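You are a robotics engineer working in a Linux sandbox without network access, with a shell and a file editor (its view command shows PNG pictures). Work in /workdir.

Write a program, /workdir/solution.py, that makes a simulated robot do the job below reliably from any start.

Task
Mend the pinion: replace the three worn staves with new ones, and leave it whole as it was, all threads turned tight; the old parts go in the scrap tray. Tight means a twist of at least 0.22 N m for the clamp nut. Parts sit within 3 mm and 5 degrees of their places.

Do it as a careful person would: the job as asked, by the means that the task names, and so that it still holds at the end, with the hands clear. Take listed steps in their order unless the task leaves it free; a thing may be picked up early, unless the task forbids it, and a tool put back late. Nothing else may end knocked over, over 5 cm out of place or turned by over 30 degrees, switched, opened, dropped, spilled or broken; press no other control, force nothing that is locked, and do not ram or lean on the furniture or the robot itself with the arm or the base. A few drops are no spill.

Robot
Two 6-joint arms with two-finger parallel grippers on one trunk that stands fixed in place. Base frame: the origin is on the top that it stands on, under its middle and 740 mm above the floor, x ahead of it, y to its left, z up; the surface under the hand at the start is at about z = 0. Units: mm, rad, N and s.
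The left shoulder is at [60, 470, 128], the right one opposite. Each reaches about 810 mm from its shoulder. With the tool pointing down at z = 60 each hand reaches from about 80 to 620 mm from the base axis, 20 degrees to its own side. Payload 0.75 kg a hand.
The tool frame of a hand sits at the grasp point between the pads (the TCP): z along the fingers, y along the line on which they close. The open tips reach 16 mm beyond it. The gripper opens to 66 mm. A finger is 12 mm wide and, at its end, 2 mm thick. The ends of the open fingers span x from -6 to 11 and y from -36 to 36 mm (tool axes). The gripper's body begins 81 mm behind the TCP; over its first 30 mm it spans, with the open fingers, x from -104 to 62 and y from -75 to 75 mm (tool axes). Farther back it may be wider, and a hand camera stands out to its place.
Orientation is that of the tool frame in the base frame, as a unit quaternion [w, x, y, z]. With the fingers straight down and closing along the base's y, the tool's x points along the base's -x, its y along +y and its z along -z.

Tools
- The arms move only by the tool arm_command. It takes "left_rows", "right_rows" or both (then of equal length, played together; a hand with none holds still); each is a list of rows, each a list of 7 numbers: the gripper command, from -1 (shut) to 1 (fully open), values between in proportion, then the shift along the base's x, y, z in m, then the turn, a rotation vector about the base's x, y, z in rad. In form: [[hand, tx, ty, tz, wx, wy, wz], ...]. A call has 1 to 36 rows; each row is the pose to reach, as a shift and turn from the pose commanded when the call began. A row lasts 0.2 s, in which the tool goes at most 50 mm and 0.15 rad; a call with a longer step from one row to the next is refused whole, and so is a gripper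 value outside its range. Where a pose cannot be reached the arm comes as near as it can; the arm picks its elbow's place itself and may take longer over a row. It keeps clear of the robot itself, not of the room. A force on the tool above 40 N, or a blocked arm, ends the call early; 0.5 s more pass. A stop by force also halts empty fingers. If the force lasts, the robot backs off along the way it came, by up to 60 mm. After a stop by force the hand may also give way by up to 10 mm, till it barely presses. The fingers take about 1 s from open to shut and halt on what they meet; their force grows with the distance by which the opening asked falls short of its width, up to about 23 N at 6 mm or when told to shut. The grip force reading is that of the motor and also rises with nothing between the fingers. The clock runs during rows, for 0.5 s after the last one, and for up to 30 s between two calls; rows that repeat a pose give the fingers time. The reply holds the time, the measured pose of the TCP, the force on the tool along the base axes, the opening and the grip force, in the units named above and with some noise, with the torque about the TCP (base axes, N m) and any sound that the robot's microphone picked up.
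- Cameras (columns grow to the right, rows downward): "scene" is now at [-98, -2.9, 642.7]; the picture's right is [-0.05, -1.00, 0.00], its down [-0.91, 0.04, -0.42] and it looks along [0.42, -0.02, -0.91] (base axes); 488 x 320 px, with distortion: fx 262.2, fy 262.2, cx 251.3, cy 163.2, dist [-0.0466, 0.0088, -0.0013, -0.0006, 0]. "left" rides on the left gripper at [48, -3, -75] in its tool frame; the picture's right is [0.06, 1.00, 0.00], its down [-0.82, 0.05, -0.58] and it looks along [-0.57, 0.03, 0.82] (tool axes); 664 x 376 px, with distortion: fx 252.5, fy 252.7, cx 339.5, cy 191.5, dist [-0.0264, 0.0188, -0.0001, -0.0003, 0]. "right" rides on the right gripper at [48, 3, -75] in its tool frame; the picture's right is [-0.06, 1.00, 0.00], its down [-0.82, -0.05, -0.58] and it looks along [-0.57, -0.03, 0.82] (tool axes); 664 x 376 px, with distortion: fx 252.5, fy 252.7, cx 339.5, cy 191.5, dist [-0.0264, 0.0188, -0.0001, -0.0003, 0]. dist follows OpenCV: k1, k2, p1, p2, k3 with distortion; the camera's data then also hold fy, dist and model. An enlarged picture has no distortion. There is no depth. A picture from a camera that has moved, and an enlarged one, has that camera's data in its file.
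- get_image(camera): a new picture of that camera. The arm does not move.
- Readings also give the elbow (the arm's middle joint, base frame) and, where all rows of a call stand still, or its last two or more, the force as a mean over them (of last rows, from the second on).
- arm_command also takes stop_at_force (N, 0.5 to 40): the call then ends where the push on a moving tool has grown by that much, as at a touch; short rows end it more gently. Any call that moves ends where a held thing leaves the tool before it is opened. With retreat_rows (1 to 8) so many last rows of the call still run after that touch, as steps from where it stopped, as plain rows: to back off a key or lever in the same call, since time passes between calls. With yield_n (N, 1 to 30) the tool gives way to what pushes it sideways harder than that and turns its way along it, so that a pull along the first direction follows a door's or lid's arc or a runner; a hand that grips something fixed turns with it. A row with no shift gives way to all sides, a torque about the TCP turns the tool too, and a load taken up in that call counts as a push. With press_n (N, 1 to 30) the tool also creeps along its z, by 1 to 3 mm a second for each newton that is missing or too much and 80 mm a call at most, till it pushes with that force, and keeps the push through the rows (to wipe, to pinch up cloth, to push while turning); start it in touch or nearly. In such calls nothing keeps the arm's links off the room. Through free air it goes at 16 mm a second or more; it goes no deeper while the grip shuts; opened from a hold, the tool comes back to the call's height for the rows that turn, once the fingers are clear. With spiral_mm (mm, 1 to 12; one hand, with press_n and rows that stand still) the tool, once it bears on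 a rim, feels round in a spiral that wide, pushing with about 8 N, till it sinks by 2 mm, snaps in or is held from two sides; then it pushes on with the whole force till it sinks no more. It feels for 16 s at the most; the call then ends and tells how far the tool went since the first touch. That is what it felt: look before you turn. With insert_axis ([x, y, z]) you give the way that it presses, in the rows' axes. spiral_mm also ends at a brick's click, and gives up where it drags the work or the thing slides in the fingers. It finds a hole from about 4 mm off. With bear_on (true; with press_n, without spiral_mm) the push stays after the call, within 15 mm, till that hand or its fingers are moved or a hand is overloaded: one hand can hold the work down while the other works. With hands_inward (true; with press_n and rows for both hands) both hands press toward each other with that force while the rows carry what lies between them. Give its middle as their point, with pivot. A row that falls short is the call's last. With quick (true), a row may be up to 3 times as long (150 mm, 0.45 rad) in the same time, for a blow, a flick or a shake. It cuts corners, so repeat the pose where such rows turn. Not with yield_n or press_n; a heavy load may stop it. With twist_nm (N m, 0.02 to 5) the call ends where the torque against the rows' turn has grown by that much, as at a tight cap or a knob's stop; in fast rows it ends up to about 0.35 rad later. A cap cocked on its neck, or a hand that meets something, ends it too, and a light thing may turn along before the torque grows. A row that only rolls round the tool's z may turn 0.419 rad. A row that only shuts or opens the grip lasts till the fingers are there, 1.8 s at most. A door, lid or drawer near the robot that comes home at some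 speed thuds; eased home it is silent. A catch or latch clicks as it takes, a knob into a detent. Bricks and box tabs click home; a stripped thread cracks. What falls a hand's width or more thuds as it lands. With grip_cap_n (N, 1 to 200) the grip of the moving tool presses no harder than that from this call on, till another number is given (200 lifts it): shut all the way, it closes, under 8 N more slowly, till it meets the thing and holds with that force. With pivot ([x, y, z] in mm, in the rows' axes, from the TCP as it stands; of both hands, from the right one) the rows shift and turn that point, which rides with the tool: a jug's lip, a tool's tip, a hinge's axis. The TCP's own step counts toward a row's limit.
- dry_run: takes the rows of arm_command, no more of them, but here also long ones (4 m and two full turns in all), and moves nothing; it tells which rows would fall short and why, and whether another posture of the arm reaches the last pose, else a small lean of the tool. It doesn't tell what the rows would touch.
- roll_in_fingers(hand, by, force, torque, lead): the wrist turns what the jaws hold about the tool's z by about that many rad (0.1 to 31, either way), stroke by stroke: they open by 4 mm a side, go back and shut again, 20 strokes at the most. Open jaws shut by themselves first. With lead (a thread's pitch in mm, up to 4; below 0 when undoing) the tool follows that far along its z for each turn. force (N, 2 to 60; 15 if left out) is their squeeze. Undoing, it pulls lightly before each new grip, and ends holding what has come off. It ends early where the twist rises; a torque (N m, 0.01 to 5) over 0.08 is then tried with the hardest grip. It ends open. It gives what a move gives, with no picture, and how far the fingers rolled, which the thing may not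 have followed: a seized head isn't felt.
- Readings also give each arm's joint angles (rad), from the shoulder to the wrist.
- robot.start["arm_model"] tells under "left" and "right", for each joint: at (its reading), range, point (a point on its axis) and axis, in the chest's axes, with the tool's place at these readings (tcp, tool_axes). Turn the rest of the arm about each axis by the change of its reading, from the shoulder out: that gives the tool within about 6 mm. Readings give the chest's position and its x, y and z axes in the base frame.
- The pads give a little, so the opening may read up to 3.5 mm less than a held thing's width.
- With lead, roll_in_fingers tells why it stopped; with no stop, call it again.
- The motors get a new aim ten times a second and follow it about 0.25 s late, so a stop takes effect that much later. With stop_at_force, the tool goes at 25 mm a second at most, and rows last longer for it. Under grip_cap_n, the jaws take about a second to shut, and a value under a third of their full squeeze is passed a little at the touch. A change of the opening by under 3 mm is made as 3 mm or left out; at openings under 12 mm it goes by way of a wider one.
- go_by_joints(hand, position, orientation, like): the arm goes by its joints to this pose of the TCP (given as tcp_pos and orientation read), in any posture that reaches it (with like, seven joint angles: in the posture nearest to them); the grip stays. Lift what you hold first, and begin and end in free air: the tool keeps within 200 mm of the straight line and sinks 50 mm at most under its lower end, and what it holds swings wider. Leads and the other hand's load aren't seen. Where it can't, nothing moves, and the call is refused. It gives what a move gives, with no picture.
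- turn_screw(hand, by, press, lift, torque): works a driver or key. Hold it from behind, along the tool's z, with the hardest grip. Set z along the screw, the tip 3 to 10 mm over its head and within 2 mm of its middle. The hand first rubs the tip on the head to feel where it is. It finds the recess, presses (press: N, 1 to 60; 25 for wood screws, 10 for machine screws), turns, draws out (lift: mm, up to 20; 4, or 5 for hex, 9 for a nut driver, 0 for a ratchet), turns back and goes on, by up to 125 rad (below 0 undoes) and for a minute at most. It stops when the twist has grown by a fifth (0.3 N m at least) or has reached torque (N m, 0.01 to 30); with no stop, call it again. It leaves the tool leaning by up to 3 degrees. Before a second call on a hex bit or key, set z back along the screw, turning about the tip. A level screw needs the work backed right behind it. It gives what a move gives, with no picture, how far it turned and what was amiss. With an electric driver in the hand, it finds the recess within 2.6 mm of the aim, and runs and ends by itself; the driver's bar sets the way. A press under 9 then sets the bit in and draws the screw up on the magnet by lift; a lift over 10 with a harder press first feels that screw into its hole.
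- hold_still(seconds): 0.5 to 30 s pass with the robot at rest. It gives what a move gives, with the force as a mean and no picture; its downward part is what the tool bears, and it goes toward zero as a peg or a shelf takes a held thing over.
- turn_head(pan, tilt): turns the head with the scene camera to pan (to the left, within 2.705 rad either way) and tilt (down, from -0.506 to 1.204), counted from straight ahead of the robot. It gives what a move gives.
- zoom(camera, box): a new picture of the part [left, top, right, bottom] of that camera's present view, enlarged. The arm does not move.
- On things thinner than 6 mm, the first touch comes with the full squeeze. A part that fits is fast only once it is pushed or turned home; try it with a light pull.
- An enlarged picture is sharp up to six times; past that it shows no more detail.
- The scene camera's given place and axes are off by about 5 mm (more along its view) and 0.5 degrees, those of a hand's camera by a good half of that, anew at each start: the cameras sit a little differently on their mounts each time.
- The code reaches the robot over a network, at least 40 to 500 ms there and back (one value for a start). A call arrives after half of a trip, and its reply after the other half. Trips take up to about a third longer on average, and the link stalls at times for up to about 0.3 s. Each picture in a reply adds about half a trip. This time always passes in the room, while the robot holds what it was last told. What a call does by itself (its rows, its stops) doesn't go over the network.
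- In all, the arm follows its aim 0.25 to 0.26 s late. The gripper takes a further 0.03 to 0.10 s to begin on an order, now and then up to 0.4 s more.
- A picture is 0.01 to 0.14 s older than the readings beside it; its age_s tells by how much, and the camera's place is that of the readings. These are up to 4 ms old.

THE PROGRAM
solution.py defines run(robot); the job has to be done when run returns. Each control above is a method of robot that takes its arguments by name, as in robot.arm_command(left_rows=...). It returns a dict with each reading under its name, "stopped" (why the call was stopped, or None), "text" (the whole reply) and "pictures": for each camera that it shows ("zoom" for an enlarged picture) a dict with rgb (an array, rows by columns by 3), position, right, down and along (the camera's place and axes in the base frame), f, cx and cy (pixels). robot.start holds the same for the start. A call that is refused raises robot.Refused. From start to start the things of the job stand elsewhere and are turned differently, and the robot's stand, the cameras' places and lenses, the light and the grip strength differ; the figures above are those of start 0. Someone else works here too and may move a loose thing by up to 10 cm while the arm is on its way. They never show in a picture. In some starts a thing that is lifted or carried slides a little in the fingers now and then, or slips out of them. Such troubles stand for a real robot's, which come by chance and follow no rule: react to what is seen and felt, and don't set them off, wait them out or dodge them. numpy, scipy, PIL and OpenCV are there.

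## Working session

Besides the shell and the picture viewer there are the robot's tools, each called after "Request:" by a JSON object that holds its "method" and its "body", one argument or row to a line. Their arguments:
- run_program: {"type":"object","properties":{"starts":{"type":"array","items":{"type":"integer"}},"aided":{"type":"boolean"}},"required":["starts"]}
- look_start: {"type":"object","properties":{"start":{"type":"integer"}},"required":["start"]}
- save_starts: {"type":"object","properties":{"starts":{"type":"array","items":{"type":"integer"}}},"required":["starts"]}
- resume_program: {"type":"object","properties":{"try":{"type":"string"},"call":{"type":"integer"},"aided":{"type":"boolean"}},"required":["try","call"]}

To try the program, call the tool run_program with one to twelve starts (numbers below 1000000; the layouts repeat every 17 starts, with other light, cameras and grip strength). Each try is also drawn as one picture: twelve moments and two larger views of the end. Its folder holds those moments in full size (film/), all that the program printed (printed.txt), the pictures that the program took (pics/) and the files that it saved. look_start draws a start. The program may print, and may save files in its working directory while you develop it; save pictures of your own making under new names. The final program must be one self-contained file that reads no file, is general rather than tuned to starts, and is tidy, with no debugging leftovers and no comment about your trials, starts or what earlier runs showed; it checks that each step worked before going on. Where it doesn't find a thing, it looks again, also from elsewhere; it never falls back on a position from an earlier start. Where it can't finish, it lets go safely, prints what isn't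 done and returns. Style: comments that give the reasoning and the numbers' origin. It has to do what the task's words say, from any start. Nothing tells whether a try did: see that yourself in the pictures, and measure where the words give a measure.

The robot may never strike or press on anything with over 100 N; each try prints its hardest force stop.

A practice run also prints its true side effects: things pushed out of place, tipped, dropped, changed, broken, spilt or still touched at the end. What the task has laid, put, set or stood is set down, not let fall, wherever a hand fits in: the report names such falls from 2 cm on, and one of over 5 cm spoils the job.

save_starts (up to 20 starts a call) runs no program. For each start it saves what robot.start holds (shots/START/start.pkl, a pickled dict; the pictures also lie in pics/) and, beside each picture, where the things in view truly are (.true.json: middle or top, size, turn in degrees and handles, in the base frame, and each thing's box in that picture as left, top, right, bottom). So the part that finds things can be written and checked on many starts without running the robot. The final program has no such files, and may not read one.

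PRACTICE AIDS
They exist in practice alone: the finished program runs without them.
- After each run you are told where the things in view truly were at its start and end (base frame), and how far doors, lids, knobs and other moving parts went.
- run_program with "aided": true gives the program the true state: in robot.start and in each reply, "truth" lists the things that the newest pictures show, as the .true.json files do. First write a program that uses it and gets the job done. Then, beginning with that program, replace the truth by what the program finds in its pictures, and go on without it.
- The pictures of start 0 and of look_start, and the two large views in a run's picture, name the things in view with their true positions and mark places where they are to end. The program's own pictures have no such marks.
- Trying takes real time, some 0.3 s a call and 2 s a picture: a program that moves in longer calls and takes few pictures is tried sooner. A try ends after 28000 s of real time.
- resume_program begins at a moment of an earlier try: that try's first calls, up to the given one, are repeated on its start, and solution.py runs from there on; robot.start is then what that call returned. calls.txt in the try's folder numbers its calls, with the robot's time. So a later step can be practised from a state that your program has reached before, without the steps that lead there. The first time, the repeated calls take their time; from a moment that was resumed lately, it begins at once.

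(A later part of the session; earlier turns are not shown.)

```bash
cd /workdir; cat dev/src/40_bench.py dev/src/50_clamp.py
```

```text
# ---------------------------------------------------------------------------------------------------------------
# The bench as a whole: what stands where, and which arm is out

CLEAR_Z = 215.0                         # the TCP's height at which the fingers pass over the pinion,
LOADED_Z, CARRY_Z = 228.0, 275.0        # and those at which nut or disc and a stave do, even if they have slid
HEAD_POSES = [(0.0, 1.05), (0.4, 0.95), (-0.4, 0.95), (0.0, 0.7)]       # pan and tilt; the first takes in the bench


class Bench:
    """Finds the pinion, and calibrates both arms on it. `centre` and `axes` are the pose of the pinion's foot."""

    def __init__(self, robot):
        self.robot = robot
        self.arms = [Arm(robot, side) for side in ('left', 'right')]
        self.out = None         # the arm that is at work; the other is parked
        self.head = self.first = None       # the head's pose, and the picture of the bench as it was at first
        self.things = {}        # by name, where each loose thing was last seen or put, and its radius

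    def nearest(self, place):
        return min(self.arms, key=lambda arm: gap(arm.shoulder, place))

    @staticmethod
    def parked(arm):
        """High and to the arm's own side, where it hides nothing from the scene camera."""
        pos = np.array([290.0, np.sign(arm.shoulder[1]) * 400, 320.0])
        return pos, hand_axes(bearing(arm.shoulder - pos))

    def use(self, arm):
        """Make room for this arm, or with None park both."""
        if self.out not in (None, arm):
            self.out.travel(*self.parked(self.out), CARRY_Z if self.out.held else CLEAR_Z)
        self.out = arm
        return arm

    def overviews(self):
        """Pictures of the bench with the arms out of the way, from one pose of the head after another."""
        self.use(None)
        for pose in HEAD_POSES:
            if pose != self.head:
                self.robot.turn_head(pan=pose[0], tilt=pose[1])
                self.head = pose
            view = View(self.robot.get_image(camera='scene')['pictures']['scene'])
            self.first = self.first or view
            yield view

    def survey(self):
        for arm in self.arms:
            pos, rot = self.parked(arm)
            arm.jump(pos, rot)
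            # Dark things behind the fingers can spoil their outline, so another background is tried if need be.
            for side in (0.0, 1.0, -1.0):
                arm.swing((pos, turn(side * Z) @ rot))
                if arm.find_fingers():
                    break
            else:
                raise Trouble(f'the {arm.side} camera does not see its fingers')
        self.find_pinion()
        for arm in sorted(self.arms, key=lambda arm: -gap(arm.shoulder, self.centre)):
            self.calibrate(self.use(arm))

    def find_pinion(self):
        """The ring of dark holes in the top disc is like nothing else on the bench."""
        for view in self.overviews():
            plan = Plan(view, (280, 0), (260, 400), DISC_Z + DISC_THICK)
            for _, place, angle in plan.match(plan.dark_spots(), holes_stamp, 68, np.radians(np.arange(0, 45, 5)), 2):
                close = View(self.robot.zoom(camera='scene', box=view.box(place, 3))['pictures']['zoom'])
                fit = locate(close, disc_shape, at_height(place, DISC_Z), LEVEL, [5, 5, 5, 0.01, 0.01, 0.1], 20,
                             angle + np.array([-0.1, 0, 0.1]))
                if fit.share > SEEN:
                    self.centre = at_height(close.on_level(close.pixels(fit.pos), DISC_Z), 0)
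                    self.axes = turn(wrap(yaw_of(fit.rot), np.pi / 4) * Z)
                    return
        raise Trouble('the pinion was not found')

    def calibrate(self, arm):
        """Look at the top disc from several sides and leans; four such views tell the arm's errors apart."""
        disc, home, sightings = self.centre + DISC_Z * Z, bearing(arm.shoulder - self.centre), []
        for side, lean, z in ((0, 0, 235), (1.2, 0, 215), (-1.2, 0, 215), (0, 0.4, 210), (0.6, 0.2, 225), (-0.6, 0.2, 225)):
            pos = at_height(disc + heading(home + side) * (35 + 120 * lean), z)
            arm.travel(*arm.within_reach(pos, hand_axes(home + side, lean), disc), CLEAR_Z)
            view = arm.look()
            # Before the first sighting the hand may be 6 degrees and 30 mm from where it is read.
            fit = locate(view, disc_shape, disc, self.axes, [10, 10, 10, 0.1, 0.1, 0.1], 15 if sightings else 35,
                         np.array([-0.1, 0, 0.1]))
            if fit.share > SEEN:
                sightings.append((arm.joints, view.rot.T @ (fit.pos - view.eye), view.rot.T @ fit.rot))
                if arm.calibrate(sightings, disc, self.axes) < 1.5 and len(sightings) >= 4:
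                    return
        raise Trouble(f'the {arm.side} arm could not be calibrated')

    def plan(self, view, z):
        """A plan of the bench at the level z, with the robot and the pinion left out."""
        plan = Plan(view, (300, 0), (380, 480), z, 3.0)
        for place, radius in [(self.centre, 95), (ORIGIN, 70)] + [(arm.shoulder, 100) for arm in self.arms]:
            plan.leave_out(place, radius)
        return plan

    def changes(self, plan):
        """From 0 to 1, how much each cell of a plan has changed since the job began."""
        uv = self.first.pixels(plan.points)
        change = np.abs(np.log(sample(self.first.soft, uv)) - plan.logs).max(2)
        return np.clip((change - 0.1) / 0.15, 0, 1) * sample(self.first.clear, uv)      # grain stays under 0.1

    def find_oblong(self, name, size, z):
        """The rough place and yaw of the rack or the tray, told by the size of its patch on the wood."""
        for view in self.overviews():
            plan = self.plan(view, z)
            score, place, yaw = plan.match(plan.unlike_wood(), block(*size, 22), 135, np.radians(np.arange(0, 180, 5)))[0]
            if score > 0.42:
                return at_height(place, 0), yaw
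        raise Trouble(f'the {name} was not found')

    def likely_places(self, name, last, feature, stamp, size, z):
        """Where a loose thing may be: where it was last, then where the stamp matches feature(plan) best."""
        yield last
        tried = []
        for view in self.overviews():
            plan = self.plan(view, z)
            for other in self.things.keys() - {name}:
                plan.leave_out(*self.things[other])
            found = plan.match(feature(plan), stamp, size, np.radians(np.arange(0, 180, 7.5)), 6)
            for score, place, _ in sorted(found, key=lambda match: gap(match[1], last) / 1000 - match[0])[:3]:
                if score > 0.2 and all(gap(place, other) > 15 for other in tried):
                    tried.append(place)
                    yield at_height(place, 0)

    def free_spots(self, radius, taken=()):
        """Bare places on the bench for a thing of that radius, the roomiest and nearest to the pinion first."""
        plan = self.plan(next(self.overviews()), 0)
        for place, size in [(self.centre, 105), *self.things.values(), *taken]:
            plan.leave_out(place, size)
        things = np.maximum(plan.unlike_wood(), self.changes(plan)) > 0.35
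        bare = plan.known & ~ndimage.binary_opening(things, np.ones((3, 3)))        # seams and grain are thin
        room = ndimage.distance_transform_edt(np.pad(bare, 1))[1:-1, 1:-1] * plan.step - radius
        places, room = plan.points[::3, ::3].reshape(-1, 3), room[::3, ::3].ravel()
        worth = np.minimum(room, 50) - 0.1 * np.linalg.norm(places - self.centre, axis=1)
        # Only the bench between the arms' bases is known to be level with them.
        return [places[i] for i in np.argsort(-worth)
                if room[i] > 10 and places[i, 0] > 60 and abs(places[i, 1]) < 420 and gap(places[i], ORIGIN) > 170 and
                all(gap(places[i], arm.shoulder) > 200 for arm in self.arms)]

    def free_spot(self, arm, radius, taken=()):
        for place in self.free_spots(radius, taken):
            if self.in_reach(arm, place + 150 * Z):
                return place
        raise Trouble('there is no free place on the bench')

    def set_down(self, arm, spot):
        """Carry what the hand holds to the spot, feel for the bench and let go."""
        pos, rot = arm.holding_at(spot + 30 * Z, hand_axes(self.facing(arm, spot)))
        self.use(arm).travel(pos, rot, max(LOADED_Z, pos[2] + STUD_Z))
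        arm.place(pos, rot, tries=1)
        arm.lower(pos - 15 * Z, rot)
        if not arm.touch(35):
            raise Mishap('the bench was not felt')
        arm.fingers(WIDEST)
        arm.lift(40)

    def in_reach(self, arm, place):
        """Whether the arm can take a thing there from straight above."""
        return arm.reaches(place + 60 * Z, hand_axes(self.facing(arm, place)), 0.05)

    @staticmethod
    def facing(arm, place):
        """The best side for the camera: toward the shoulder spares the wrist's ends, toward the mast the hand's back."""
        home = bearing(arm.shoulder - place)
        return home + np.clip(wrap(bearing(-place) - home) / 2, -0.7, 0.7)

    @staticmethod
    def vantage(arm, place, side, distance, lean=0.0):
        """The pose for seeing a place from that far. The fingers leave the view clear some 18 degrees off their line."""
        rot = hand_axes(side, lean)
        return arm.within_reach(place - rot @ (arm.eye * [1, 0, 1] + distance * np.array([-0.32, 0, 1])), rot, place)

    def look_down(self, arm, place, side, distance, zoom=None, height=CLEAR_Z):
        self.use(arm).travel(*self.vantage(arm, place, side, distance), height)
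        return arm.look(place, zoom) if zoom else arm.look()

    def look_round(self, place):
        """Slanting views of a place from one side after another; by the pinion, from outside it first."""
        arm = self.use(self.nearest(place))
        arm.opening, room = WIDEST, Room(HAND, post_points(self.standing(arm)))
        first = bearing(place - self.centre) if gap(place, self.centre) < 110 else self.facing(arm, place)
        for side in first + np.array([0, 1.1, -1.1, 2.1, -2.1, np.pi]):
            pose = self.vantage(arm, place, side, 260, 0.3)
            if room.at(*pose) > 20:
                arm.travel(*pose, CLEAR_Z)
                yield arm.look()

    def standing(self, arm):
        """What stands fixed about an arm, as posts: the mast, with a margin, and its own base."""
        return [(ORIGIN, 42.0, 60.0, 450.0), (ORIGIN, 60.0, 0.0, 120.0), (arm.shoulder, 80.0, 0.0, 200.0)]


# ---------------------------------------------------------------------------------------------------------------
# The nut and the top disc

NUT_HELD = np.array([0.7, 0.0, 21.0])   # the nut's base in the tool frame when the pads hold its wings' tips
HUB_HELD = np.array([PAD_X, 0.0, 36.0])             # the disc's underside when they hold its hub
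NUT_WIDTH, HUB_WIDTH = 53.0, 41.2       # the opening as read with each
NUT_LOOSE_Z = 162.0                     # where the nut's base rests on the stud before the thread takes
# The grip on the wings' tips slips at 0.3 N m, and creeps even under less. So on its thread the nut is turned by the
# fingers standing as a fork astride its cone: they meet the wings' faces 0.95 rad from crosswise.
FORK, FORK_PLAY = 34.0, 0.95
FORK_OVER = np.array([0.7, 0.0, 25.0])              # the nut's base in the tool frame then
STROKE = 1.9                            # the wrist turns this far either side of its middle bearing
TIGHT = 0.45                            # N m; twice what is asked, as the wrist's friction blurs readings by 0.1


def next_from(begin, angle, way):
    """The first bearing from `begin` on, going that way round, which equals `angle` but for half turns."""
    return begin + way * ((way * (angle - begin)) % np.pi)


class Clamp:
    """Takes the nut and the top disc off and puts them back, with the arm that is nearer."""

    def __init__(self, bench):
        self.bench = bench
        self.arm = bench.nearest(bench.centre)
        self.side = bench.facing(self.arm, bench.centre)        # strokes of the wrist lie evenly about this bearing
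        self.nut = bench.centre + NUT_Z * Z         # where each was last seen or put
        self.disc = bench.centre + DISC_Z * Z
        self.wings = self.nut_home = self.disc_home = None

    def see_nut(self, place):
        view = self.bench.look_down(self.arm, place + 12 * Z, self.bench.facing(self.arm, place), 130, 2.0)
        fit = locate(view, nut_shape, place, LEVEL, [3, 3, 3, 0.01, 0.01, 0.1], 22, np.radians(np.arange(0, 180, 10)))
        if fit.share > SEEN:
            self.nut, self.wings, self.bench.things['nut'] = fit.pos, yaw_of(fit.rot), (fit.pos, 35)
            return fit

    def see_disc(self, place):
        for side in self.bench.facing(self.arm, place) + np.array([0, 0.8, -0.8]):
            view = self.bench.look_down(self.arm, place + DISC_THICK * Z, side, 190)
            fit = locate(view, bare_disc_shape, place, LEVEL, [3, 3, 4, 0.03, 0.03, 0.1], 25,
                         np.radians(np.arange(0, 90, 5)))
            if fit.share < SEEN:
                return None
            if len(blind := blind_holes(view, fit.pos, fit.rot)) == 1:
                fit.rot = fit.rot @ turn(blind[0] * np.pi / 4 * Z)
                self.disc, self.bench.things['disc'] = fit.pos, (fit.pos, DISC_R + 8)
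                return fit
        raise Trouble("the top disc's way round could not be told")

    def find_nut(self):
        for place in self.bench.likely_places('nut', self.nut, self.bench.changes, block(34, 34, 25), 50, 10):
            if self.bench.in_reach(self.arm, place) and (fit := self.see_nut(place)):
                return fit
        raise Trouble('the nut was not found')

    def find_disc(self):
        for place in self.bench.likely_places('disc', self.disc, Plan.dark_spots, holes_stamp, 68, DISC_THICK):
            if self.bench.in_reach(self.arm, place) and (fit := self.see_disc(place)):
                return fit
        raise Trouble('the top disc was not found')

    def come_down(self, place, side, point):
        """Bring the open hand down over a thing, so that its `place` comes to lie at `point` in the tool frame."""
        pos, rot = with_point_at(place, hand_axes(side), point)
        self.arm.opening = WIDEST
        self.arm.travel(pos + 30 * Z, rot, pos[2] + 30)
        self.arm.place(pos + 28 * Z, rot)
        self.arm.lower(pos, rot)

    # The thread. A `way` of 1 undoes the nut, one of -1 does it up.

    def stand_fork(self, way):
        """Stand the fingers across the wings, with 0.55 rad of the play left; gives the angle of the stroke."""
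        arm = self.arm
        side = next_from(self.side - way * (STROKE + 0.1), self.wings + way * (FORK_PLAY - 0.55), way)
        pos, rot = with_point_at(self.nut, hand_axes(side), FORK_OVER)
        if np.linalg.norm(arm.pos - pos) > 10:
            self.come_down(self.nut, side, FORK_OVER)
        else:
            arm.roll(side - self.side - wrap(yaw_of(arm.target()[1]) - self.side))
            if np.linalg.norm(arm.pos - pos) > 1.8:
                arm.place(pos, rot, 1.2)
        arm.fingers(FORK)
        return self.side + way * STROKE - side

    def end_stroke(self, stroke):
        """Open the fork, and reckon where its stroke has left the nut."""
        turned = stroke - np.sign(stroke) * 0.55
        self.wings, self.nut = self.wings + turned, self.nut + turned / (2 * np.pi) * PITCH * Z
        self.arm.fingers(WIDEST)

    def spin(self, way, height):
        """Run the nut along its thread till it has passed that height. The limit on the twist is only a guard."""
        while way * (height - self.nut[2]) > 0:
            stroke = self.stand_fork(way)
            self.arm.roll(stroke, twist_nm=TIGHT if way < 0 else 2 * TIGHT)
            self.end_stroke(stroke)

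    def grip_nut(self, begin, way):
        """Grip the wings' tips, at the hand's first bearing from `begin` on that suits them; gives that bearing."""
        side = next_from(begin, self.wings + np.pi / 2, way)
        self.come_down(self.nut, side, NUT_HELD)
        self.arm.seize(self.nut, turn(self.wings * Z), NUT_WIDTH)
        return side

    def comes_along(self, side, way):
        """Turn the held nut to the stroke's end and pull with some 12 N; if its thread holds, let go of it."""
        arm = self.arm
        arm.twist(self.side + way * STROKE - side, self.nut)
        before = arm.pos[2]
        arm.lift(5.5 + arm.lag()[2], 2.0)
        if arm.pos[2] - before > 3:
            return True
        arm.lift(arm.lag()[2], 2.0)
        arm.fingers(WIDEST)
        return False

    def nut_off(self):
        arm, bench = self.arm, self.bench
        if not arm.held:
            if self.find_nut().pos[2] < DISC_Z:
                return
            self.nut_home = self.nut_home or self.nut[2]
            self.spin(1, self.nut_home + 8)         # the thread ends some 10 mm up
        spot = bench.free_spot(arm, 35, [(bench.free_spot(arm, DISC_R), 100)])      # the best is kept for the disc
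        if not arm.held:
            for _ in range(8):
                self.find_nut()
                if self.comes_along(self.grip_nut(self.side - STROKE, 1), 1):
                    break
            else:
                raise Trouble('the nut does not come off')
            arm.lift(25)
        bench.set_down(arm, spot)
        self.nut, bench.things['nut'] = spot, (spot, 35)

    def onto_stud(self):
        """Set the held nut on the stud and press lightly; gives the hand's bearing."""
        arm, side = self.arm, self.side + np.pi - STROKE
        stud, rot = self.disc_home[0] - DISC_Z * Z, hand_axes(side)
        arm.travel(*arm.holding_at(stud + (STUD_Z + 22) * Z, rot), LOADED_Z)
        arm.see_held(arm.look(arm.pos - 10 * Z, 2.0), nut_shape)
        arm.place(*arm.holding_at(stud + (STUD_Z + 8) * Z, rot), 0.7, arm.held[0], 6)
        self.nut = stud + NUT_LOOSE_Z * Z
        arm.glide(*arm.holding_at(self.nut - 3 * Z, rot), 2)
        arm.jiggle(1.0)                 # the stud's tip centres the nut
        return side

    def nut_on(self):
        """Start the nut on the stud, and run it down to within a turn and a half of its seat."""
        arm = self.arm
        if not arm.held and self.find_nut().pos[2] < DISC_Z:
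            self.grip_nut(self.bench.facing(arm, self.nut) - np.pi / 2, 1)
        if arm.held or self.nut[2] > self.nut_home + 8:
            if self.comes_along(self.onto_stud() if arm.held else self.grip_nut(self.side + STROKE, -1), -1):
                raise Mishap('the thread did not take')
            self.find_nut()
        self.spin(-1, self.nut_home + 2.5)

    def tighten(self):
        arm = self.arm
        self.find_nut()
        for _ in range(8):
            stroke = self.stand_fork(-1)
            # The first steps only take up the play, so they tell the wrist's own friction.
            friction, twist, turned = np.mean([arm.creep(-0.06) for _ in range(4)]), 0.0, -0.24
            while turned > stroke:
                step = -0.08 if twist < 0.17 else -0.025        # on its seat the twist grows by up to 9 N m a rad
                twist, turned = arm.creep(step) - friction, turned + step
                if twist > TIGHT:
                    arm.roll(0.4)
                    arm.fingers(WIDEST)
                    if self.find_nut().pos[2] > self.nut_home + 2.5:
                        raise Trouble('the nut is tight before it is home')
                    return
            self.end_stroke(turned)
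        raise Trouble('the nut does not get tight')

    # The disc

    def disc_off(self):
        arm, bench = self.arm, self.bench
        spot = bench.free_spot(arm, DISC_R)
        if not arm.held:
            fit = self.find_disc()
            if fit.pos[2] < SEAT_Z:
                return
            self.disc_home = self.disc_home or (fit.pos, turn(yaw_of(fit.rot) * Z))
            self.come_down(fit.pos, self.side, HUB_HELD)
            arm.seize(fit.pos, fit.rot, HUB_WIDTH)
            arm.lift(20, 2.5)
            arm.lift(LOADED_Z - arm.pos[2], 5)
        bench.set_down(arm, spot)
        self.disc, bench.things['disc'] = spot, (spot, DISC_R + 8)

    def disc_on(self):
        arm, (home, axes) = self.arm, self.disc_home
        if not arm.held:
            fit = self.find_disc()
            # The turn that the disc needs is shared out between the hand's bearings here and over the pinion.
            here, there = self.bench.facing(arm, fit.pos), self.side + wrap(yaw_of(fit.rot) - yaw_of(axes))
            self.come_down(fit.pos, here + wrap(there - here) / 2, HUB_HELD)
            arm.seize(fit.pos, fit.rot, HUB_WIDTH)

        def over(height):
            return with_point_at(home + height * Z, axes @ arm.held[1].T, arm.held[0])
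        arm.travel(*over(STUD_Z + 22 - DISC_Z), LOADED_Z)
        arm.see_held(arm.look(), bare_disc_shape)
        # The square hole has 6 mm of room about the stud, so the disc is lined up once more just above the arbor.
        arm.place(*over(STUD_Z + 10 - DISC_Z), 1.5, arm.held[0])
        arm.place(*over(44), 0.7, arm.held[0], 6)
        # First the arbor's taper and then the tenons' chamfers lead it, each over some 2.5 mm sideways.
        for height in (28, 14, 4, -4):
            arm.glide(*over(height), 2.5)
            if arm.lag()[2] > 3.5 - min(height, 0):
                arm.jiggle()
            if arm.lag()[2] > 4.5 - min(height, 0):
                raise Mishap('the top disc does not go down')
        arm.ease()
        arm.fingers(WIDEST)
        arm.lift(40)
        fit = self.see_disc(home)
        if not fit or np.linalg.norm(fit.pos - home) > 2.5 or np.linalg.norm(rotvec(fit.rot @ axes.T)) > 0.05:
            raise Mishap('the top disc does not sit as it did')
```

```bash
cd /workdir; cat dev/src/60_staves.py dev/src/70_job.py
```

```text
# ---------------------------------------------------------------------------------------------------------------
# The staves

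STAVE_HOLD = 79.0                       # the pads' height above its lower tip; any lower and they meet its neighbours
STAVE_WIDTH, STAVE_OPENING = 18.4, 26.0             # the opening as read with a stave, and that to get round one
HOVER = 25.0                            # a stave is lined up this far above its seat
STANDING = [3, 3, 2, 0.01, 0.01, 0.001]             # the doubt about a stave that stands in a hole,
FALLEN = [4, 4, 5, 0.15, 0.15, 0.15]                # and about one that has left the fingers
STEEPEST = -1.15                        # a stave gripped with more lean than this can't be stood in the rack


def stave_grip(foot, axes, side, lean):
    """The hand's pose on a stave that has this lower tip and these axes; `side` and `lean` count in the stave's."""
    return with_point_at(foot + STAVE_HOLD * axes[:, 2], axes @ hand_axes(side, lean), PADS)


def lean_on(axis):
    """The hand's lean on a stave whose axis points that way in the tool frame."""
    return np.arctan2(-axis[0], -axis[2])


def hide_posts(view, posts, pos, rot):
    for foot, radius, low, high in posts:
        view.hide(pos + np.vstack([arc_edge(at_height(foot, z), radius + 1, ANY, 12)[:, 0]
                                   for z in (low, high)]) @ rot.T, 2)


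def stave_like(view, place):
    """From 0 to 1 for each pixel: less red than the bench, neither dark nor the rack's dull green, and narrow."""
    logs, clear = np.log(view.soft), view.clear > 0.5
    redness = logs[..., 0] - logs[..., 1]
    red, green, blue = (logs - np.median(logs[clear & (redness > np.median(redness[clear]))], 0)).transpose(2, 0, 1)
    # Against the bench a new stave has 0.13 to 0.45 more green than red, and a worn one 0.3; the rack is dimmer.
    like = np.clip((green - red - 0.08) / 0.1, 0, 1) * (red > np.where(1.6 * green - 0.6 * blue - red > 0.18, -0.05, -0.6))
    spot = cv2.getStructuringElement(cv2.MORPH_ELLIPSE, (int(40 * view.scale(place)),) * 2)
    return cv2.morphologyEx(cv2.GaussianBlur(like.astype(np.float32), (0, 0), 1), cv2.MORPH_TOPHAT, spot)


def loose_stave(views, place):
    """The Fit, about its middle, of a stave that lies any way within 100 mm of the place; None if there is none."""
    votes = [cv2.GaussianBlur((2.5 * stave_like(view, place) - 1.5) * view.clear, (0, 0), 4) for view in views]

    def support(points):
        """1 for each view that has a stave's colour there, -1.5 for each that has another."""
        return sum(sample(vote, view.pixels(points)) for vote, view in zip(votes, views))
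    steps, rises = np.arange(-100, 101, 4), (np.arange(300) + 0.5) / 300
    points = at_height(place, 0) + box(steps, steps, range(10, 110, 4))
    middles = points[np.argsort(-support(points))[:500]]
    axes = np.array([np.sqrt(1 - z * z) * heading(2.4 * i) + z * Z for i, z in enumerate(rises)])   # an even spiral
    scores, fits = support(middles[:, None, None] + axes[:, None] * np.linspace(-46, 46, 9)[:, None]).mean(2), []
    while scores.max() > 1.1 and len(fits) < 12:
        i, j = np.unravel_index(scores.argmax(), scores.shape)
        # A shoulder is easily taken for a tip, so each line is tried at three places along it.
        fits += [Fit(views, middle_shape, middles[i] + slide * axes[j], upright(axes[j]).T, FALLEN, 6)
                 for slide in (-7, 0, 7)]
        scores[np.ix_(np.linalg.norm(middles - middles[i], axis=1) < 10, np.abs(axes @ axes[j]) > 0.98)] = 0
    return max((fit for fit in fits if fit.share > SEEN), key=lambda fit: fit.count, default=None)


class Stand:
    """Something with holes for staves. `filled` holds the numbers of those that are taken.

    In its own frame, `feet` are the places of the staves' lower tips, `edges` is its outline, `posts` are what else
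    on it hides things, and `body` are points on its surface.
    """

    def __init__(self, name, feet, edges, posts, body):
        self.name, self.feet, self.edges, self.posts, self.body = name, feet, edges, posts, body
        self.filled = set(range(len(feet)))
        self.pos, self.rot = None, LEVEL

    def empty(self):
        return [] if self.pos is None else sorted(set(range(len(self.feet))) - self.filled)

    def foot(self, k, fit=None):
        return (fit or self).pos + (fit or self).rot @ self.feet[k]

    def staves(self, without=None):
        return [post for k in self.filled - {without} for post in stave_posts(self.feet[k])]

    def points(self, without=None):
        if self.pos is None:
            return np.zeros((0, 3))
        return self.pos + np.vstack([self.body] + [post_points([post]) for post in self.staves(without)]) @ self.rot.T

    def shape(self, eye):
        edges = np.vstack([self.edges] + [stave_edges(foot, eye) if k in self.filled else
                                          arc_edge(foot + TENON_L * Z, HOLE_R - 0.1, -RED, 40)
                                          for k, foot in enumerate(self.feet)])
        return edges, in_shadow_of(self.posts + self.staves(), edges, eye)

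    def see(self, view):
        fit = Fit([view], self.shape, self.pos, self.rot, [1.5, 1.5, 2, 0.01, 0.01, 0.02], 4)
        if fit.share < SEEN:
            raise Mishap(f'the {self.name} does not look as it should')
        return fit


def open_pinion(pos, rot):
    """The lower disc on its plate, with the square arbor, its taper and the stud."""
    body = np.vstack([post_points([(ORIGIN, 5.0, 150.0, STUD_Z), (ORIGIN, DISC_R + 1, 0.0, SEAT_Z)]),
                      box((-11, 0, 11), (-11, 0, 11), range(143, 40, -8)), box((-8.5, 0, 8.5), (-8.5, 0, 8.5), [150])])
    stand = Stand('opened pinion', [hole_place(k) + FOOT_Z * Z for k in range(8)],
                  arc_edge(SEAT_Z * Z, DISC_R, RED, 160), [(ORIGIN, 14.0, 0.0, 150.0), (ORIGIN, 5.0, 0.0, STUD_Z)], body)
    stand.pos, stand.rot = pos, rot
    return stand


def stave_rack():
    edges = oblong_edges(RACK_BAR, RACK_TOP_Z, ANY)
    return Stand('rack', [slot * RACK_PITCH * X + (RACK_TOP_Z - TENON_L) * Z for slot in (-1, 0, 1)], edges, [],
                 edges[:, 0])


class Staves:
    """Carries the worn staves from the opened pinion to the tray, and new ones from the rack to the pinion."""

    def __init__(self, bench):
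        self.bench = bench
        self.cage, self.rack = open_pinion(bench.centre, bench.axes), stave_rack()
        self.tray, self.sound, self.scrapped = None, None, 0        # its place and yaw; the holes with good staves
        self.carrier = None     # while a stave is under way, the arm that holds it or held it last

    def find_worn(self):
        """The worn staves are the three greyest, by red over blue on their tops, which no shadow changes."""
        centre = self.bench.centre
        arm = self.bench.nearest(centre)
        for side in self.bench.facing(arm, centre) + np.array([0, 1.0, -1.0]):
            view = self.bench.look_down(arm, centre + DISC_Z * Z, side, 190, 1.5)
            fit, warmth = self.cage.see(view), []
            for k in range(8):
                colours = view.colours(arc_edge(self.cage.foot(k, fit) + (STAVE_L - TENON_L) * Z, 8, ANY, 24)[:, 0])
                warmth.append(np.median(np.log(colours[:, 0] / colours[:, 2])) if len(colours) > 8 else np.nan)
            if np.isfinite(warmth).all() and np.argmax(np.diff(np.sort(warmth))) == 2:
                self.sound = set(np.argsort(warmth)[3:].tolist())
                return
        raise Trouble('three worn staves could not be told from the others')

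    # Gripping

    def best_grip(self, arm, grips, points):
        """Of the (cost, pose) for a stave the best: with room for the hand, in reach and cheap. None if none will do."""
        room = Room(HAND + finger_bodies(STAVE_OPENING) + finger_bodies(2 * STAVE_R),
                    np.vstack([points, post_points(self.bench.standing(arm))]))
        best, most = None, -np.inf
        for cost, (pos, rot) in sorted(grips, key=lambda grip: grip[0]):
            if 2.5 - cost < most:       # more room than 2.5 mm is worth nothing
                break
            worth = min(room.at(pos, rot), 2.5) - cost
            if worth > max(most, -0.5 - cost) and arm.reaches(pos, rot):
                joints = arm.solve(pos + (HOVER + 10) * Z, rot, spare=0.1)
                # With its elbow bent under 0.8 rad the arm sets the hand less surely.
                if joints is not None and (worth := worth - 6 * max(0.0, 0.8 - joints[2])) > most:
                    best, most = (pos, rot), worth
        return best

    def grip_in_cage(self, arm, k, leans=np.arange(-10, 7) * 0.05):
        """The fingers close along the ring, give or take 25 degrees, with the camera outside it."""
        foot = self.cage.foot(k)
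        return self.best_grip(arm, [(abs(skew) + 2.5 * abs(lean),
                                     stave_grip(foot, LEVEL, bearing(foot - self.cage.pos) + skew, lean))
                                    for skew in np.arange(-4, 5) * 0.1 for lean in leans], self.cage.points(k))

    def grip_in_rack(self, arm, k, lean, changes=(0.0,)):
        """From any side, with that lean or at a cost with another."""
        foot = self.rack.foot(k)
        return self.best_grip(arm, [(0.5 * abs(skew) + 20 * abs(change),
                                     stave_grip(foot, LEVEL, self.bench.facing(arm, foot) + skew, lean + change))
                                    for skew in np.arange(-12, 13) * 0.25 for change in changes],
                              np.vstack([self.rack.points(k), self.cage.points()]))

    def take(self, arm, grip, foot, axes=LEVEL, doubt=STANDING):
        """Grip the stave that is at about that pose, and lift it clear."""
        if grip is None:
            raise Mishap(f'the {arm.side} hand finds no room at a stave')
        pos, rot = grip
        up = unit(Z - rot[2, 1] * rot[:, 1])        # the fingers must come in along their own faces
        arm.opening = STAVE_OPENING
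        self.bench.use(arm).travel(pos + 35 * up, rot, CLEAR_Z)
        fit = locate(arm.look(foot + 70 * axes[:, 2], 2), stave_shape, foot, axes, doubt, 8)
        if fit.share < SEEN:
            raise Mishap('the stave was not seen')
        pos = pos + fit.pos - foot + (fit.rot - axes)[:, 2] * STAVE_HOLD
        arm.place(pos + 32 * up, rot, point=PADS)
        arm.lower(pos, rot)
        arm.seize(fit.pos, fit.rot, STAVE_WIDTH)
        self.carrier = arm

    def draw(self, arm, stand, k, grip):
        """Take a stave out of its hole."""
        self.take(arm, grip, stand.foot(k))
        stand.filled.discard(k)
        arm.lift(HOVER, 3)

    @staticmethod
    def see_held(arm, view):
        """Find how the stave lies in the hand, and mask it in the view."""
        arm.see_held(view, stave_shape)
        hide_posts(view, stave_posts(ORIGIN), *arm.in_base(*arm.held))

    # Putting down

    def insert(self, arm, stand, k, rot):
        """Stand the held stave in a hole, with the hand's axes about `rot`."""
        arm.travel(*arm.holding_at(stand.foot(k) + (HOVER + 10) * Z, rot), CARRY_Z)     # 10 in case it has slid
        view, lean = arm.look(stand.foot(k) + 60 * Z, 1.7), lean_on(arm.held[1][:, 2])
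        self.see_held(arm, view)
        if abs(lean_on(arm.held[1][:, 2]) - lean) > 0.1:
            raise Mishap('the stave has swivelled in the fingers, which calls for another approach')
        foot = stand.foot(k, stand.see(view))
        arm.place(*arm.holding_at(foot + (TENON_L + 7) * Z, rot), 0.7, arm.held[0], 6)
        for height in (3, -4):
            arm.glide(*arm.holding_at(foot + height * Z, rot), 2.5)
            if arm.lag()[2] > 3.5 - min(height, 0):
                arm.jiggle()
            if arm.lag()[2] > 4.5 - min(height, 0):
                raise Mishap(f'the stave does not go into its hole in the {stand.name}')
        arm.ease()
        arm.see_held(arm.look(foot + 60 * Z, 1.7), stave_shape)
        if np.linalg.norm(arm.in_base(*arm.held)[0] - foot) > 6:
            raise Mishap(f'the stave has missed its hole in the {stand.name}')
        arm.fingers(STAVE_OPENING)
        arm.lift(35, 5)
        fit = locate(arm.look(foot + 70 * Z, 2), stave_shape, foot, LEVEL, [3, 3, 4, 0.05, 0.05, 0.001], 6)
        if fit.share < SEEN or np.linalg.norm(fit.pos - foot) > 4.5:
            raise Mishap(f'the stave does not stand in its hole in the {stand.name}')
        stand.filled.add(k)
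        self.carrier = None

    def laying(self, arm, middle, side):
        """The poses that lay the held stave down along `side`, or None if the hand has no room for them.

        With the stave's tip on the floor the hand sinks in an arc about that, and the stave swivels between the pads
        until its middle is 10 mm from lying.
        """
        length, lean = np.linalg.norm(arm.held[0] - PADS), lean_on(arm.held[1][:, 2])
        tip, tilt = middle - heading(side) * 46 + 3 * Z, np.clip(-lean, 0.4, 1.45)
        poses = [with_point_at(tip + length * (np.cos(a) * Z + np.sin(a) * heading(side)), hand_axes(side, b), PADS)
                 for a, b in np.linspace((tilt, lean + tilt), (max(tilt, 1.22), 0.15), 5)]
        room = Room(HAND, post_points(self.bench.standing(arm) + [(self.cage.pos, 85.0, 0.0, 170.0)]))
        return poses if all(arm.reaches(*pose) and room.at(*pose) > 10 for pose in poses) else None

    @staticmethod
    def lay(arm, poses):
        pos, rot = poses[0]
        arm.travel(pos + 45 * Z, rot, 200)
        for pose in poses:
            arm.glide(*pose, 5)
        arm.fingers(32)
        arm.lift(50)

    # A stave that has left the fingers

    def see_fallen(self, place):
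        """Look round a place for a stave that is neither in a known hole nor in the tray."""
        views = []
        for view in self.bench.look_round(at_height(place, 70 if gap(place, self.cage.pos) < DISC_R else 30)):
            for stand in (self.cage, self.rack):
                if stand.pos is not None:
                    hide_posts(view, stand.posts + stand.staves(), stand.pos, stand.rot)
            if self.tray:
                view.hide(self.tray[0] + box((-0.5, 0.5), (-0.5, 0.5), (0, 1)) * (*TRAY, TRAY_RIM_Z) @ turn(self.tray[1] * Z).T)
            views.append(view)
            if len(views) >= 3:
                # Only the pinion can hide a stave from so many sides.
                if (fit := loose_stave(views, place)) or gap(place, self.cage.pos) > 110:
                    return fit

    def find_fallen(self):
        """The middle and the axis of the stave that is under way; None if it is nowhere to be seen."""
        bench = self.bench
        if self.rack.pos is None:       # or the staves in it might be taken for the fallen one
            self.find_rack()
            self.see_rack(bench.nearest(self.rack.pos))
        for place in bench.likely_places('stave', self.carrier.left_at, bench.changes, block(88, 18, 14), 65, 10):
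            if bench.in_reach(bench.nearest(place), place) and (fit := self.see_fallen(place)):
                return fit.pos, fit.rot[:, 2]
        return None

    def grip_fallen(self, arm, middle, axis, lean):
        """Near either end, with as little slant and as near to that lean as the things about it allow."""
        grips = []
        for up in (axis, -axis):
            for side in bearing(up) + np.arange(24) * np.pi / 12:
                for own in np.arange(-15, 4) * 0.1:
                    pos, rot = stave_grip(middle - STAVE_L / 2 * up, upright(up).T, side, own)
                    slant, housing = np.arccos(-rot[2, 2]), pos[2] + np.min(HAND[0] @ rot[2])
                    # Close to the bench both fingertips must be level, and the housing above what else lies there.
                    if slant < 0.75 and up[2] > -0.3 and housing > 38 and (pos[2] > 25 or abs(rot[2, 1]) < 0.1):
                        grips.append((slant + 2 * abs(own - lean), (pos, rot)))
        return self.best_grip(arm, grips, np.vstack([self.cage.points(), self.rack.points()]))

    def pick_up(self, arm, lean, middle, axis):
        """Take up a fallen stave, with this arm if it can. One that has dropped into a hole is left there."""
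        for stand in (self.cage, self.rack):
            for k in stand.empty():
                if abs(axis[2]) > 0.99 and np.linalg.norm(middle - stand.foot(k) - STAVE_L / 2 * Z) < 6:
                    stand.filled.add(k)
                    self.carrier = None
                    return
        for helper in sorted(self.bench.arms, key=lambda other: other is not arm):
            if grip := self.grip_fallen(helper, middle, axis, lean):
                up = axis * np.sign((grip[0] - middle) @ axis)
                self.take(helper, grip, middle - STAVE_L / 2 * up, upright(up).T, FALLEN)
                helper.lift(HOVER, 3)
                return
        raise Trouble('neither hand can get at a stave that has fallen')

    def hand_to(self, arm):
        """If the wrong hand has the stave, or has it too steeply, lay it on the bench for this arm to take anew."""
        if self.carrier is arm and lean_on(arm.held[1][:, 2]) > STEEPEST:
            return
        for spot in self.bench.free_spots(55):
            side = self.bench.facing(arm, spot)
            if arm.reaches(spot + 40 * Z + 30 * heading(side), hand_axes(side, 0.55)):
                if poses := self.laying(self.carrier, spot, side) or self.laying(self.carrier, spot, side + np.pi):
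                    self.lay(self.bench.use(self.carrier), poses)
                    raise Mishap('the stave had to be laid down')
        raise Trouble('there is no place to pass a stave from hand to hand')

    # Out

    def see_tray(self, arm):
        """Check that the tray is where it was, and find its exact place."""
        place, yaw = self.tray
        side = self.bench.facing(arm, place)        # from this far, all four sides of it show beyond the fingers
        view = self.bench.look_down(arm, place + TRAY_RIM_Z * Z - 45 * heading(side), side, 380, height=CARRY_Z)
        if arm.held:
            self.see_held(arm, view)
        fit = locate(view, tray_shape, place, turn(yaw * Z), [4, 4, 2, 0.01, 0.01, 0.1], 15, np.radians([-5, 0, 5]))
        if fit.share < 0.75:            # two of its four sides can be met by chance
            self.tray = None
            raise Mishap('the tray is not where it was')
        self.tray, self.bench.things['tray'] = (fit.pos, yaw_of(fit.rot)), (fit.pos, 75)

    def into_tray(self, arm):
        """The poses for laying the held stave in the next of three lanes, which all run one way if they can."""
        (place, yaw), ways = self.tray, []
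        # The wrist leans toward the robot rather than toward whatever stands behind the tray.
        for quarter in sorted(range(4), key=lambda i: np.cos(yaw + i * np.pi / 2) + 0.6 * (i % 2)):
            across = 45 * heading(yaw) if quarter % 2 else 31 * heading(yaw + np.pi / 2)
            ways.append([self.laying(arm, place + lane * across + TRAY_FLOOR_Z * Z, yaw + quarter * np.pi / 2)
                         for lane in (-1, 1, 0)])
        lanes = min(ways, key=lambda lanes: lanes.count(None))
        if lanes.count(None) == 3:
            raise Trouble('the hand finds no room over the tray')
        return lanes[self.scrapped] or next(poses for poses in lanes if poses)

    def scrap(self):
        """Bring one more worn stave into the tray."""
        self.tray = self.tray or self.bench.find_oblong('tray', TRAY, 28)
        arm = self.bench.nearest(self.tray[0])
        if self.carrier and not self.carrier.held:
            if found := self.find_fallen():
                self.pick_up(arm, 0.0, *found)
            elif gap(self.carrier.left_at, self.tray[0]) < 170:     # let go by the tray and nowhere outside it
                self.carrier, self.scrapped = None, self.scrapped + 1
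                return
            else:
                raise Trouble('a worn stave has slipped from the fingers and was not found')
        if not self.carrier:
            k = min(self.cage.filled - self.sound)
            self.draw(arm, self.cage, k, self.grip_in_cage(arm, k))
        self.hand_to(arm)
        self.see_tray(arm)
        self.lay(arm, self.into_tray(arm))
        self.see_tray(arm)              # held to the last and let go inside it, the stave can be nowhere else
        self.carrier, self.scrapped = None, self.scrapped + 1

    # In

    def find_rack(self):
        """Its yaw is kept near the last one, so that its holes keep their numbers."""
        self.rack.pos, yaw = self.bench.find_oblong('rack', RACK, 10)
        self.rack.rot = turn(wrap(yaw - yaw_of(self.rack.rot), np.pi) * Z) @ self.rack.rot

    def see_rack(self, arm):
        rack = self.rack
        side = self.bench.facing(arm, rack.pos)
        side += wrap(yaw_of(rack.rot) + np.pi / 2 - side, np.pi)        # its length across the picture
        view = self.bench.look_down(arm, rack.pos + 50 * Z - 20 * heading(side), side, 260, 1.5,
                                    CARRY_Z if arm.held else CLEAR_Z)
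        if arm.held:
            self.see_held(arm, view)
        fit = locate(view, rack.shape, rack.pos, rack.rot, [3, 3, 3, 0.01, 0.01, 0.1], 20, np.radians([-5, 0, 5]))
        if fit.share < 0.68:            # shifted by one hole, over half of it would still fit
            rack.pos = None
            raise Mishap('the rack is not where it was')
        rack.pos, rack.rot = fit.pos, fit.rot

    def renew(self, count):
        """Bring the number of staves in the pinion up to `count`."""
        if self.rack.pos is None:
            self.find_rack()
        arm, k = self.bench.nearest(self.rack.pos), min(self.cage.empty())
        if not (grip := self.grip_in_cage(arm, k)):
            raise Trouble(f'the {arm.side} hand finds no room at a hole')
        lean = lean_on(grip[1][2])
        if self.carrier and not self.carrier.held:
            if not (found := self.find_fallen()):
                raise Trouble('a new stave has slipped from the fingers and was not found')
            self.pick_up(arm, lean, *found)
            if len(self.cage.filled) == count:
                return
        if not self.carrier:
            self.see_rack(arm)
            slot = min(self.rack.filled)
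            self.draw(arm, self.rack, slot, self.grip_in_rack(arm, slot, lean, np.arange(-4, 5) * 0.05))
        self.hand_to(arm)
        lean = lean_on(arm.held[1][:, 2])
        if grip := self.grip_in_cage(arm, k, lean + np.array([-0.04, 0, 0.04])):
            self.insert(arm, self.cage, k, grip[1])
            return
        self.see_rack(arm)
        for slot in self.rack.empty():
            if grip := self.grip_in_rack(arm, slot, lean):
                self.insert(arm, self.rack, slot, grip[1])
                raise Mishap('the stave had to be stood in the rack for a better grip')
        raise Trouble('a new stave is held so that it can be stood nowhere')


# ---------------------------------------------------------------------------------------------------------------
# The job

def come_clear(arm):
    """After a mishap: keep what is still held, else open the fingers, and rise out of the work."""
    arm.wait(1.0)                       # time for the fingers to shut, and for what has fallen to come to rest
    if not arm.held or arm.empty():
        arm.fingers(min(max(arm.width + 8, STAVE_OPENING), WIDEST))
    pos, rot = arm.target()
    arm.glide(*arm.within_reach(pos + 30 * Z, rot), 5)


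def attempt(bench, step, *details):
    """Do a step. Each begins from what it finds, so that it can be begun again after a mishap."""
    for left in reversed(range(8)):
        try:
            return step(*details)
        except (Mishap, bench.robot.Refused):
            if not left:
                raise
            if bench.out:
                come_clear(bench.out)


def mend(bench):
    """Does the job, and before each step yields what is undone if that step fails."""
    yield 'nothing is done'
    bench.survey()
    clamp, staves = Clamp(bench), Staves(bench)
    yield 'the nut is not off'
    attempt(bench, clamp.nut_off)
    yield 'the top disc is not off'
    attempt(bench, clamp.disc_off)
    yield 'the worn staves are not all in the tray'
    attempt(bench, staves.find_worn)
    for _ in range(3):
        attempt(bench, staves.scrap)
    yield 'the new staves are not all in'
    for count in (6, 7, 8):
        attempt(bench, staves.renew, count)
    yield 'the top disc is not back'
    attempt(bench, clamp.disc_on)
    yield 'the nut is not back on'
    attempt(bench, clamp.nut_on)
    yield 'the nut is not tight'
    attempt(bench, clamp.tighten)


def give_up(bench):
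    """Set down whatever is still held, and take the hands clear."""
    for arm in bench.arms:
        try:
            if arm is bench.out:
                come_clear(arm)
            if arm.held:
                bench.set_down(arm, bench.free_spot(arm, DISC_R))
            bench.use(None)
        except (Trouble, bench.robot.Refused) as trouble:
            print(f'The {arm.side} hand could not be cleared ({trouble}).')


def run(robot):
    bench, undone = Bench(robot), None
    try:
        for undone in mend(bench):
            pass
        bench.use(None)
        print('The pinion is mended.')
    except (Trouble, robot.Refused) as trouble:
        print(f'Not finished: {undone}, nor what comes after it ({trouble}).')
        give_up(bench)
```

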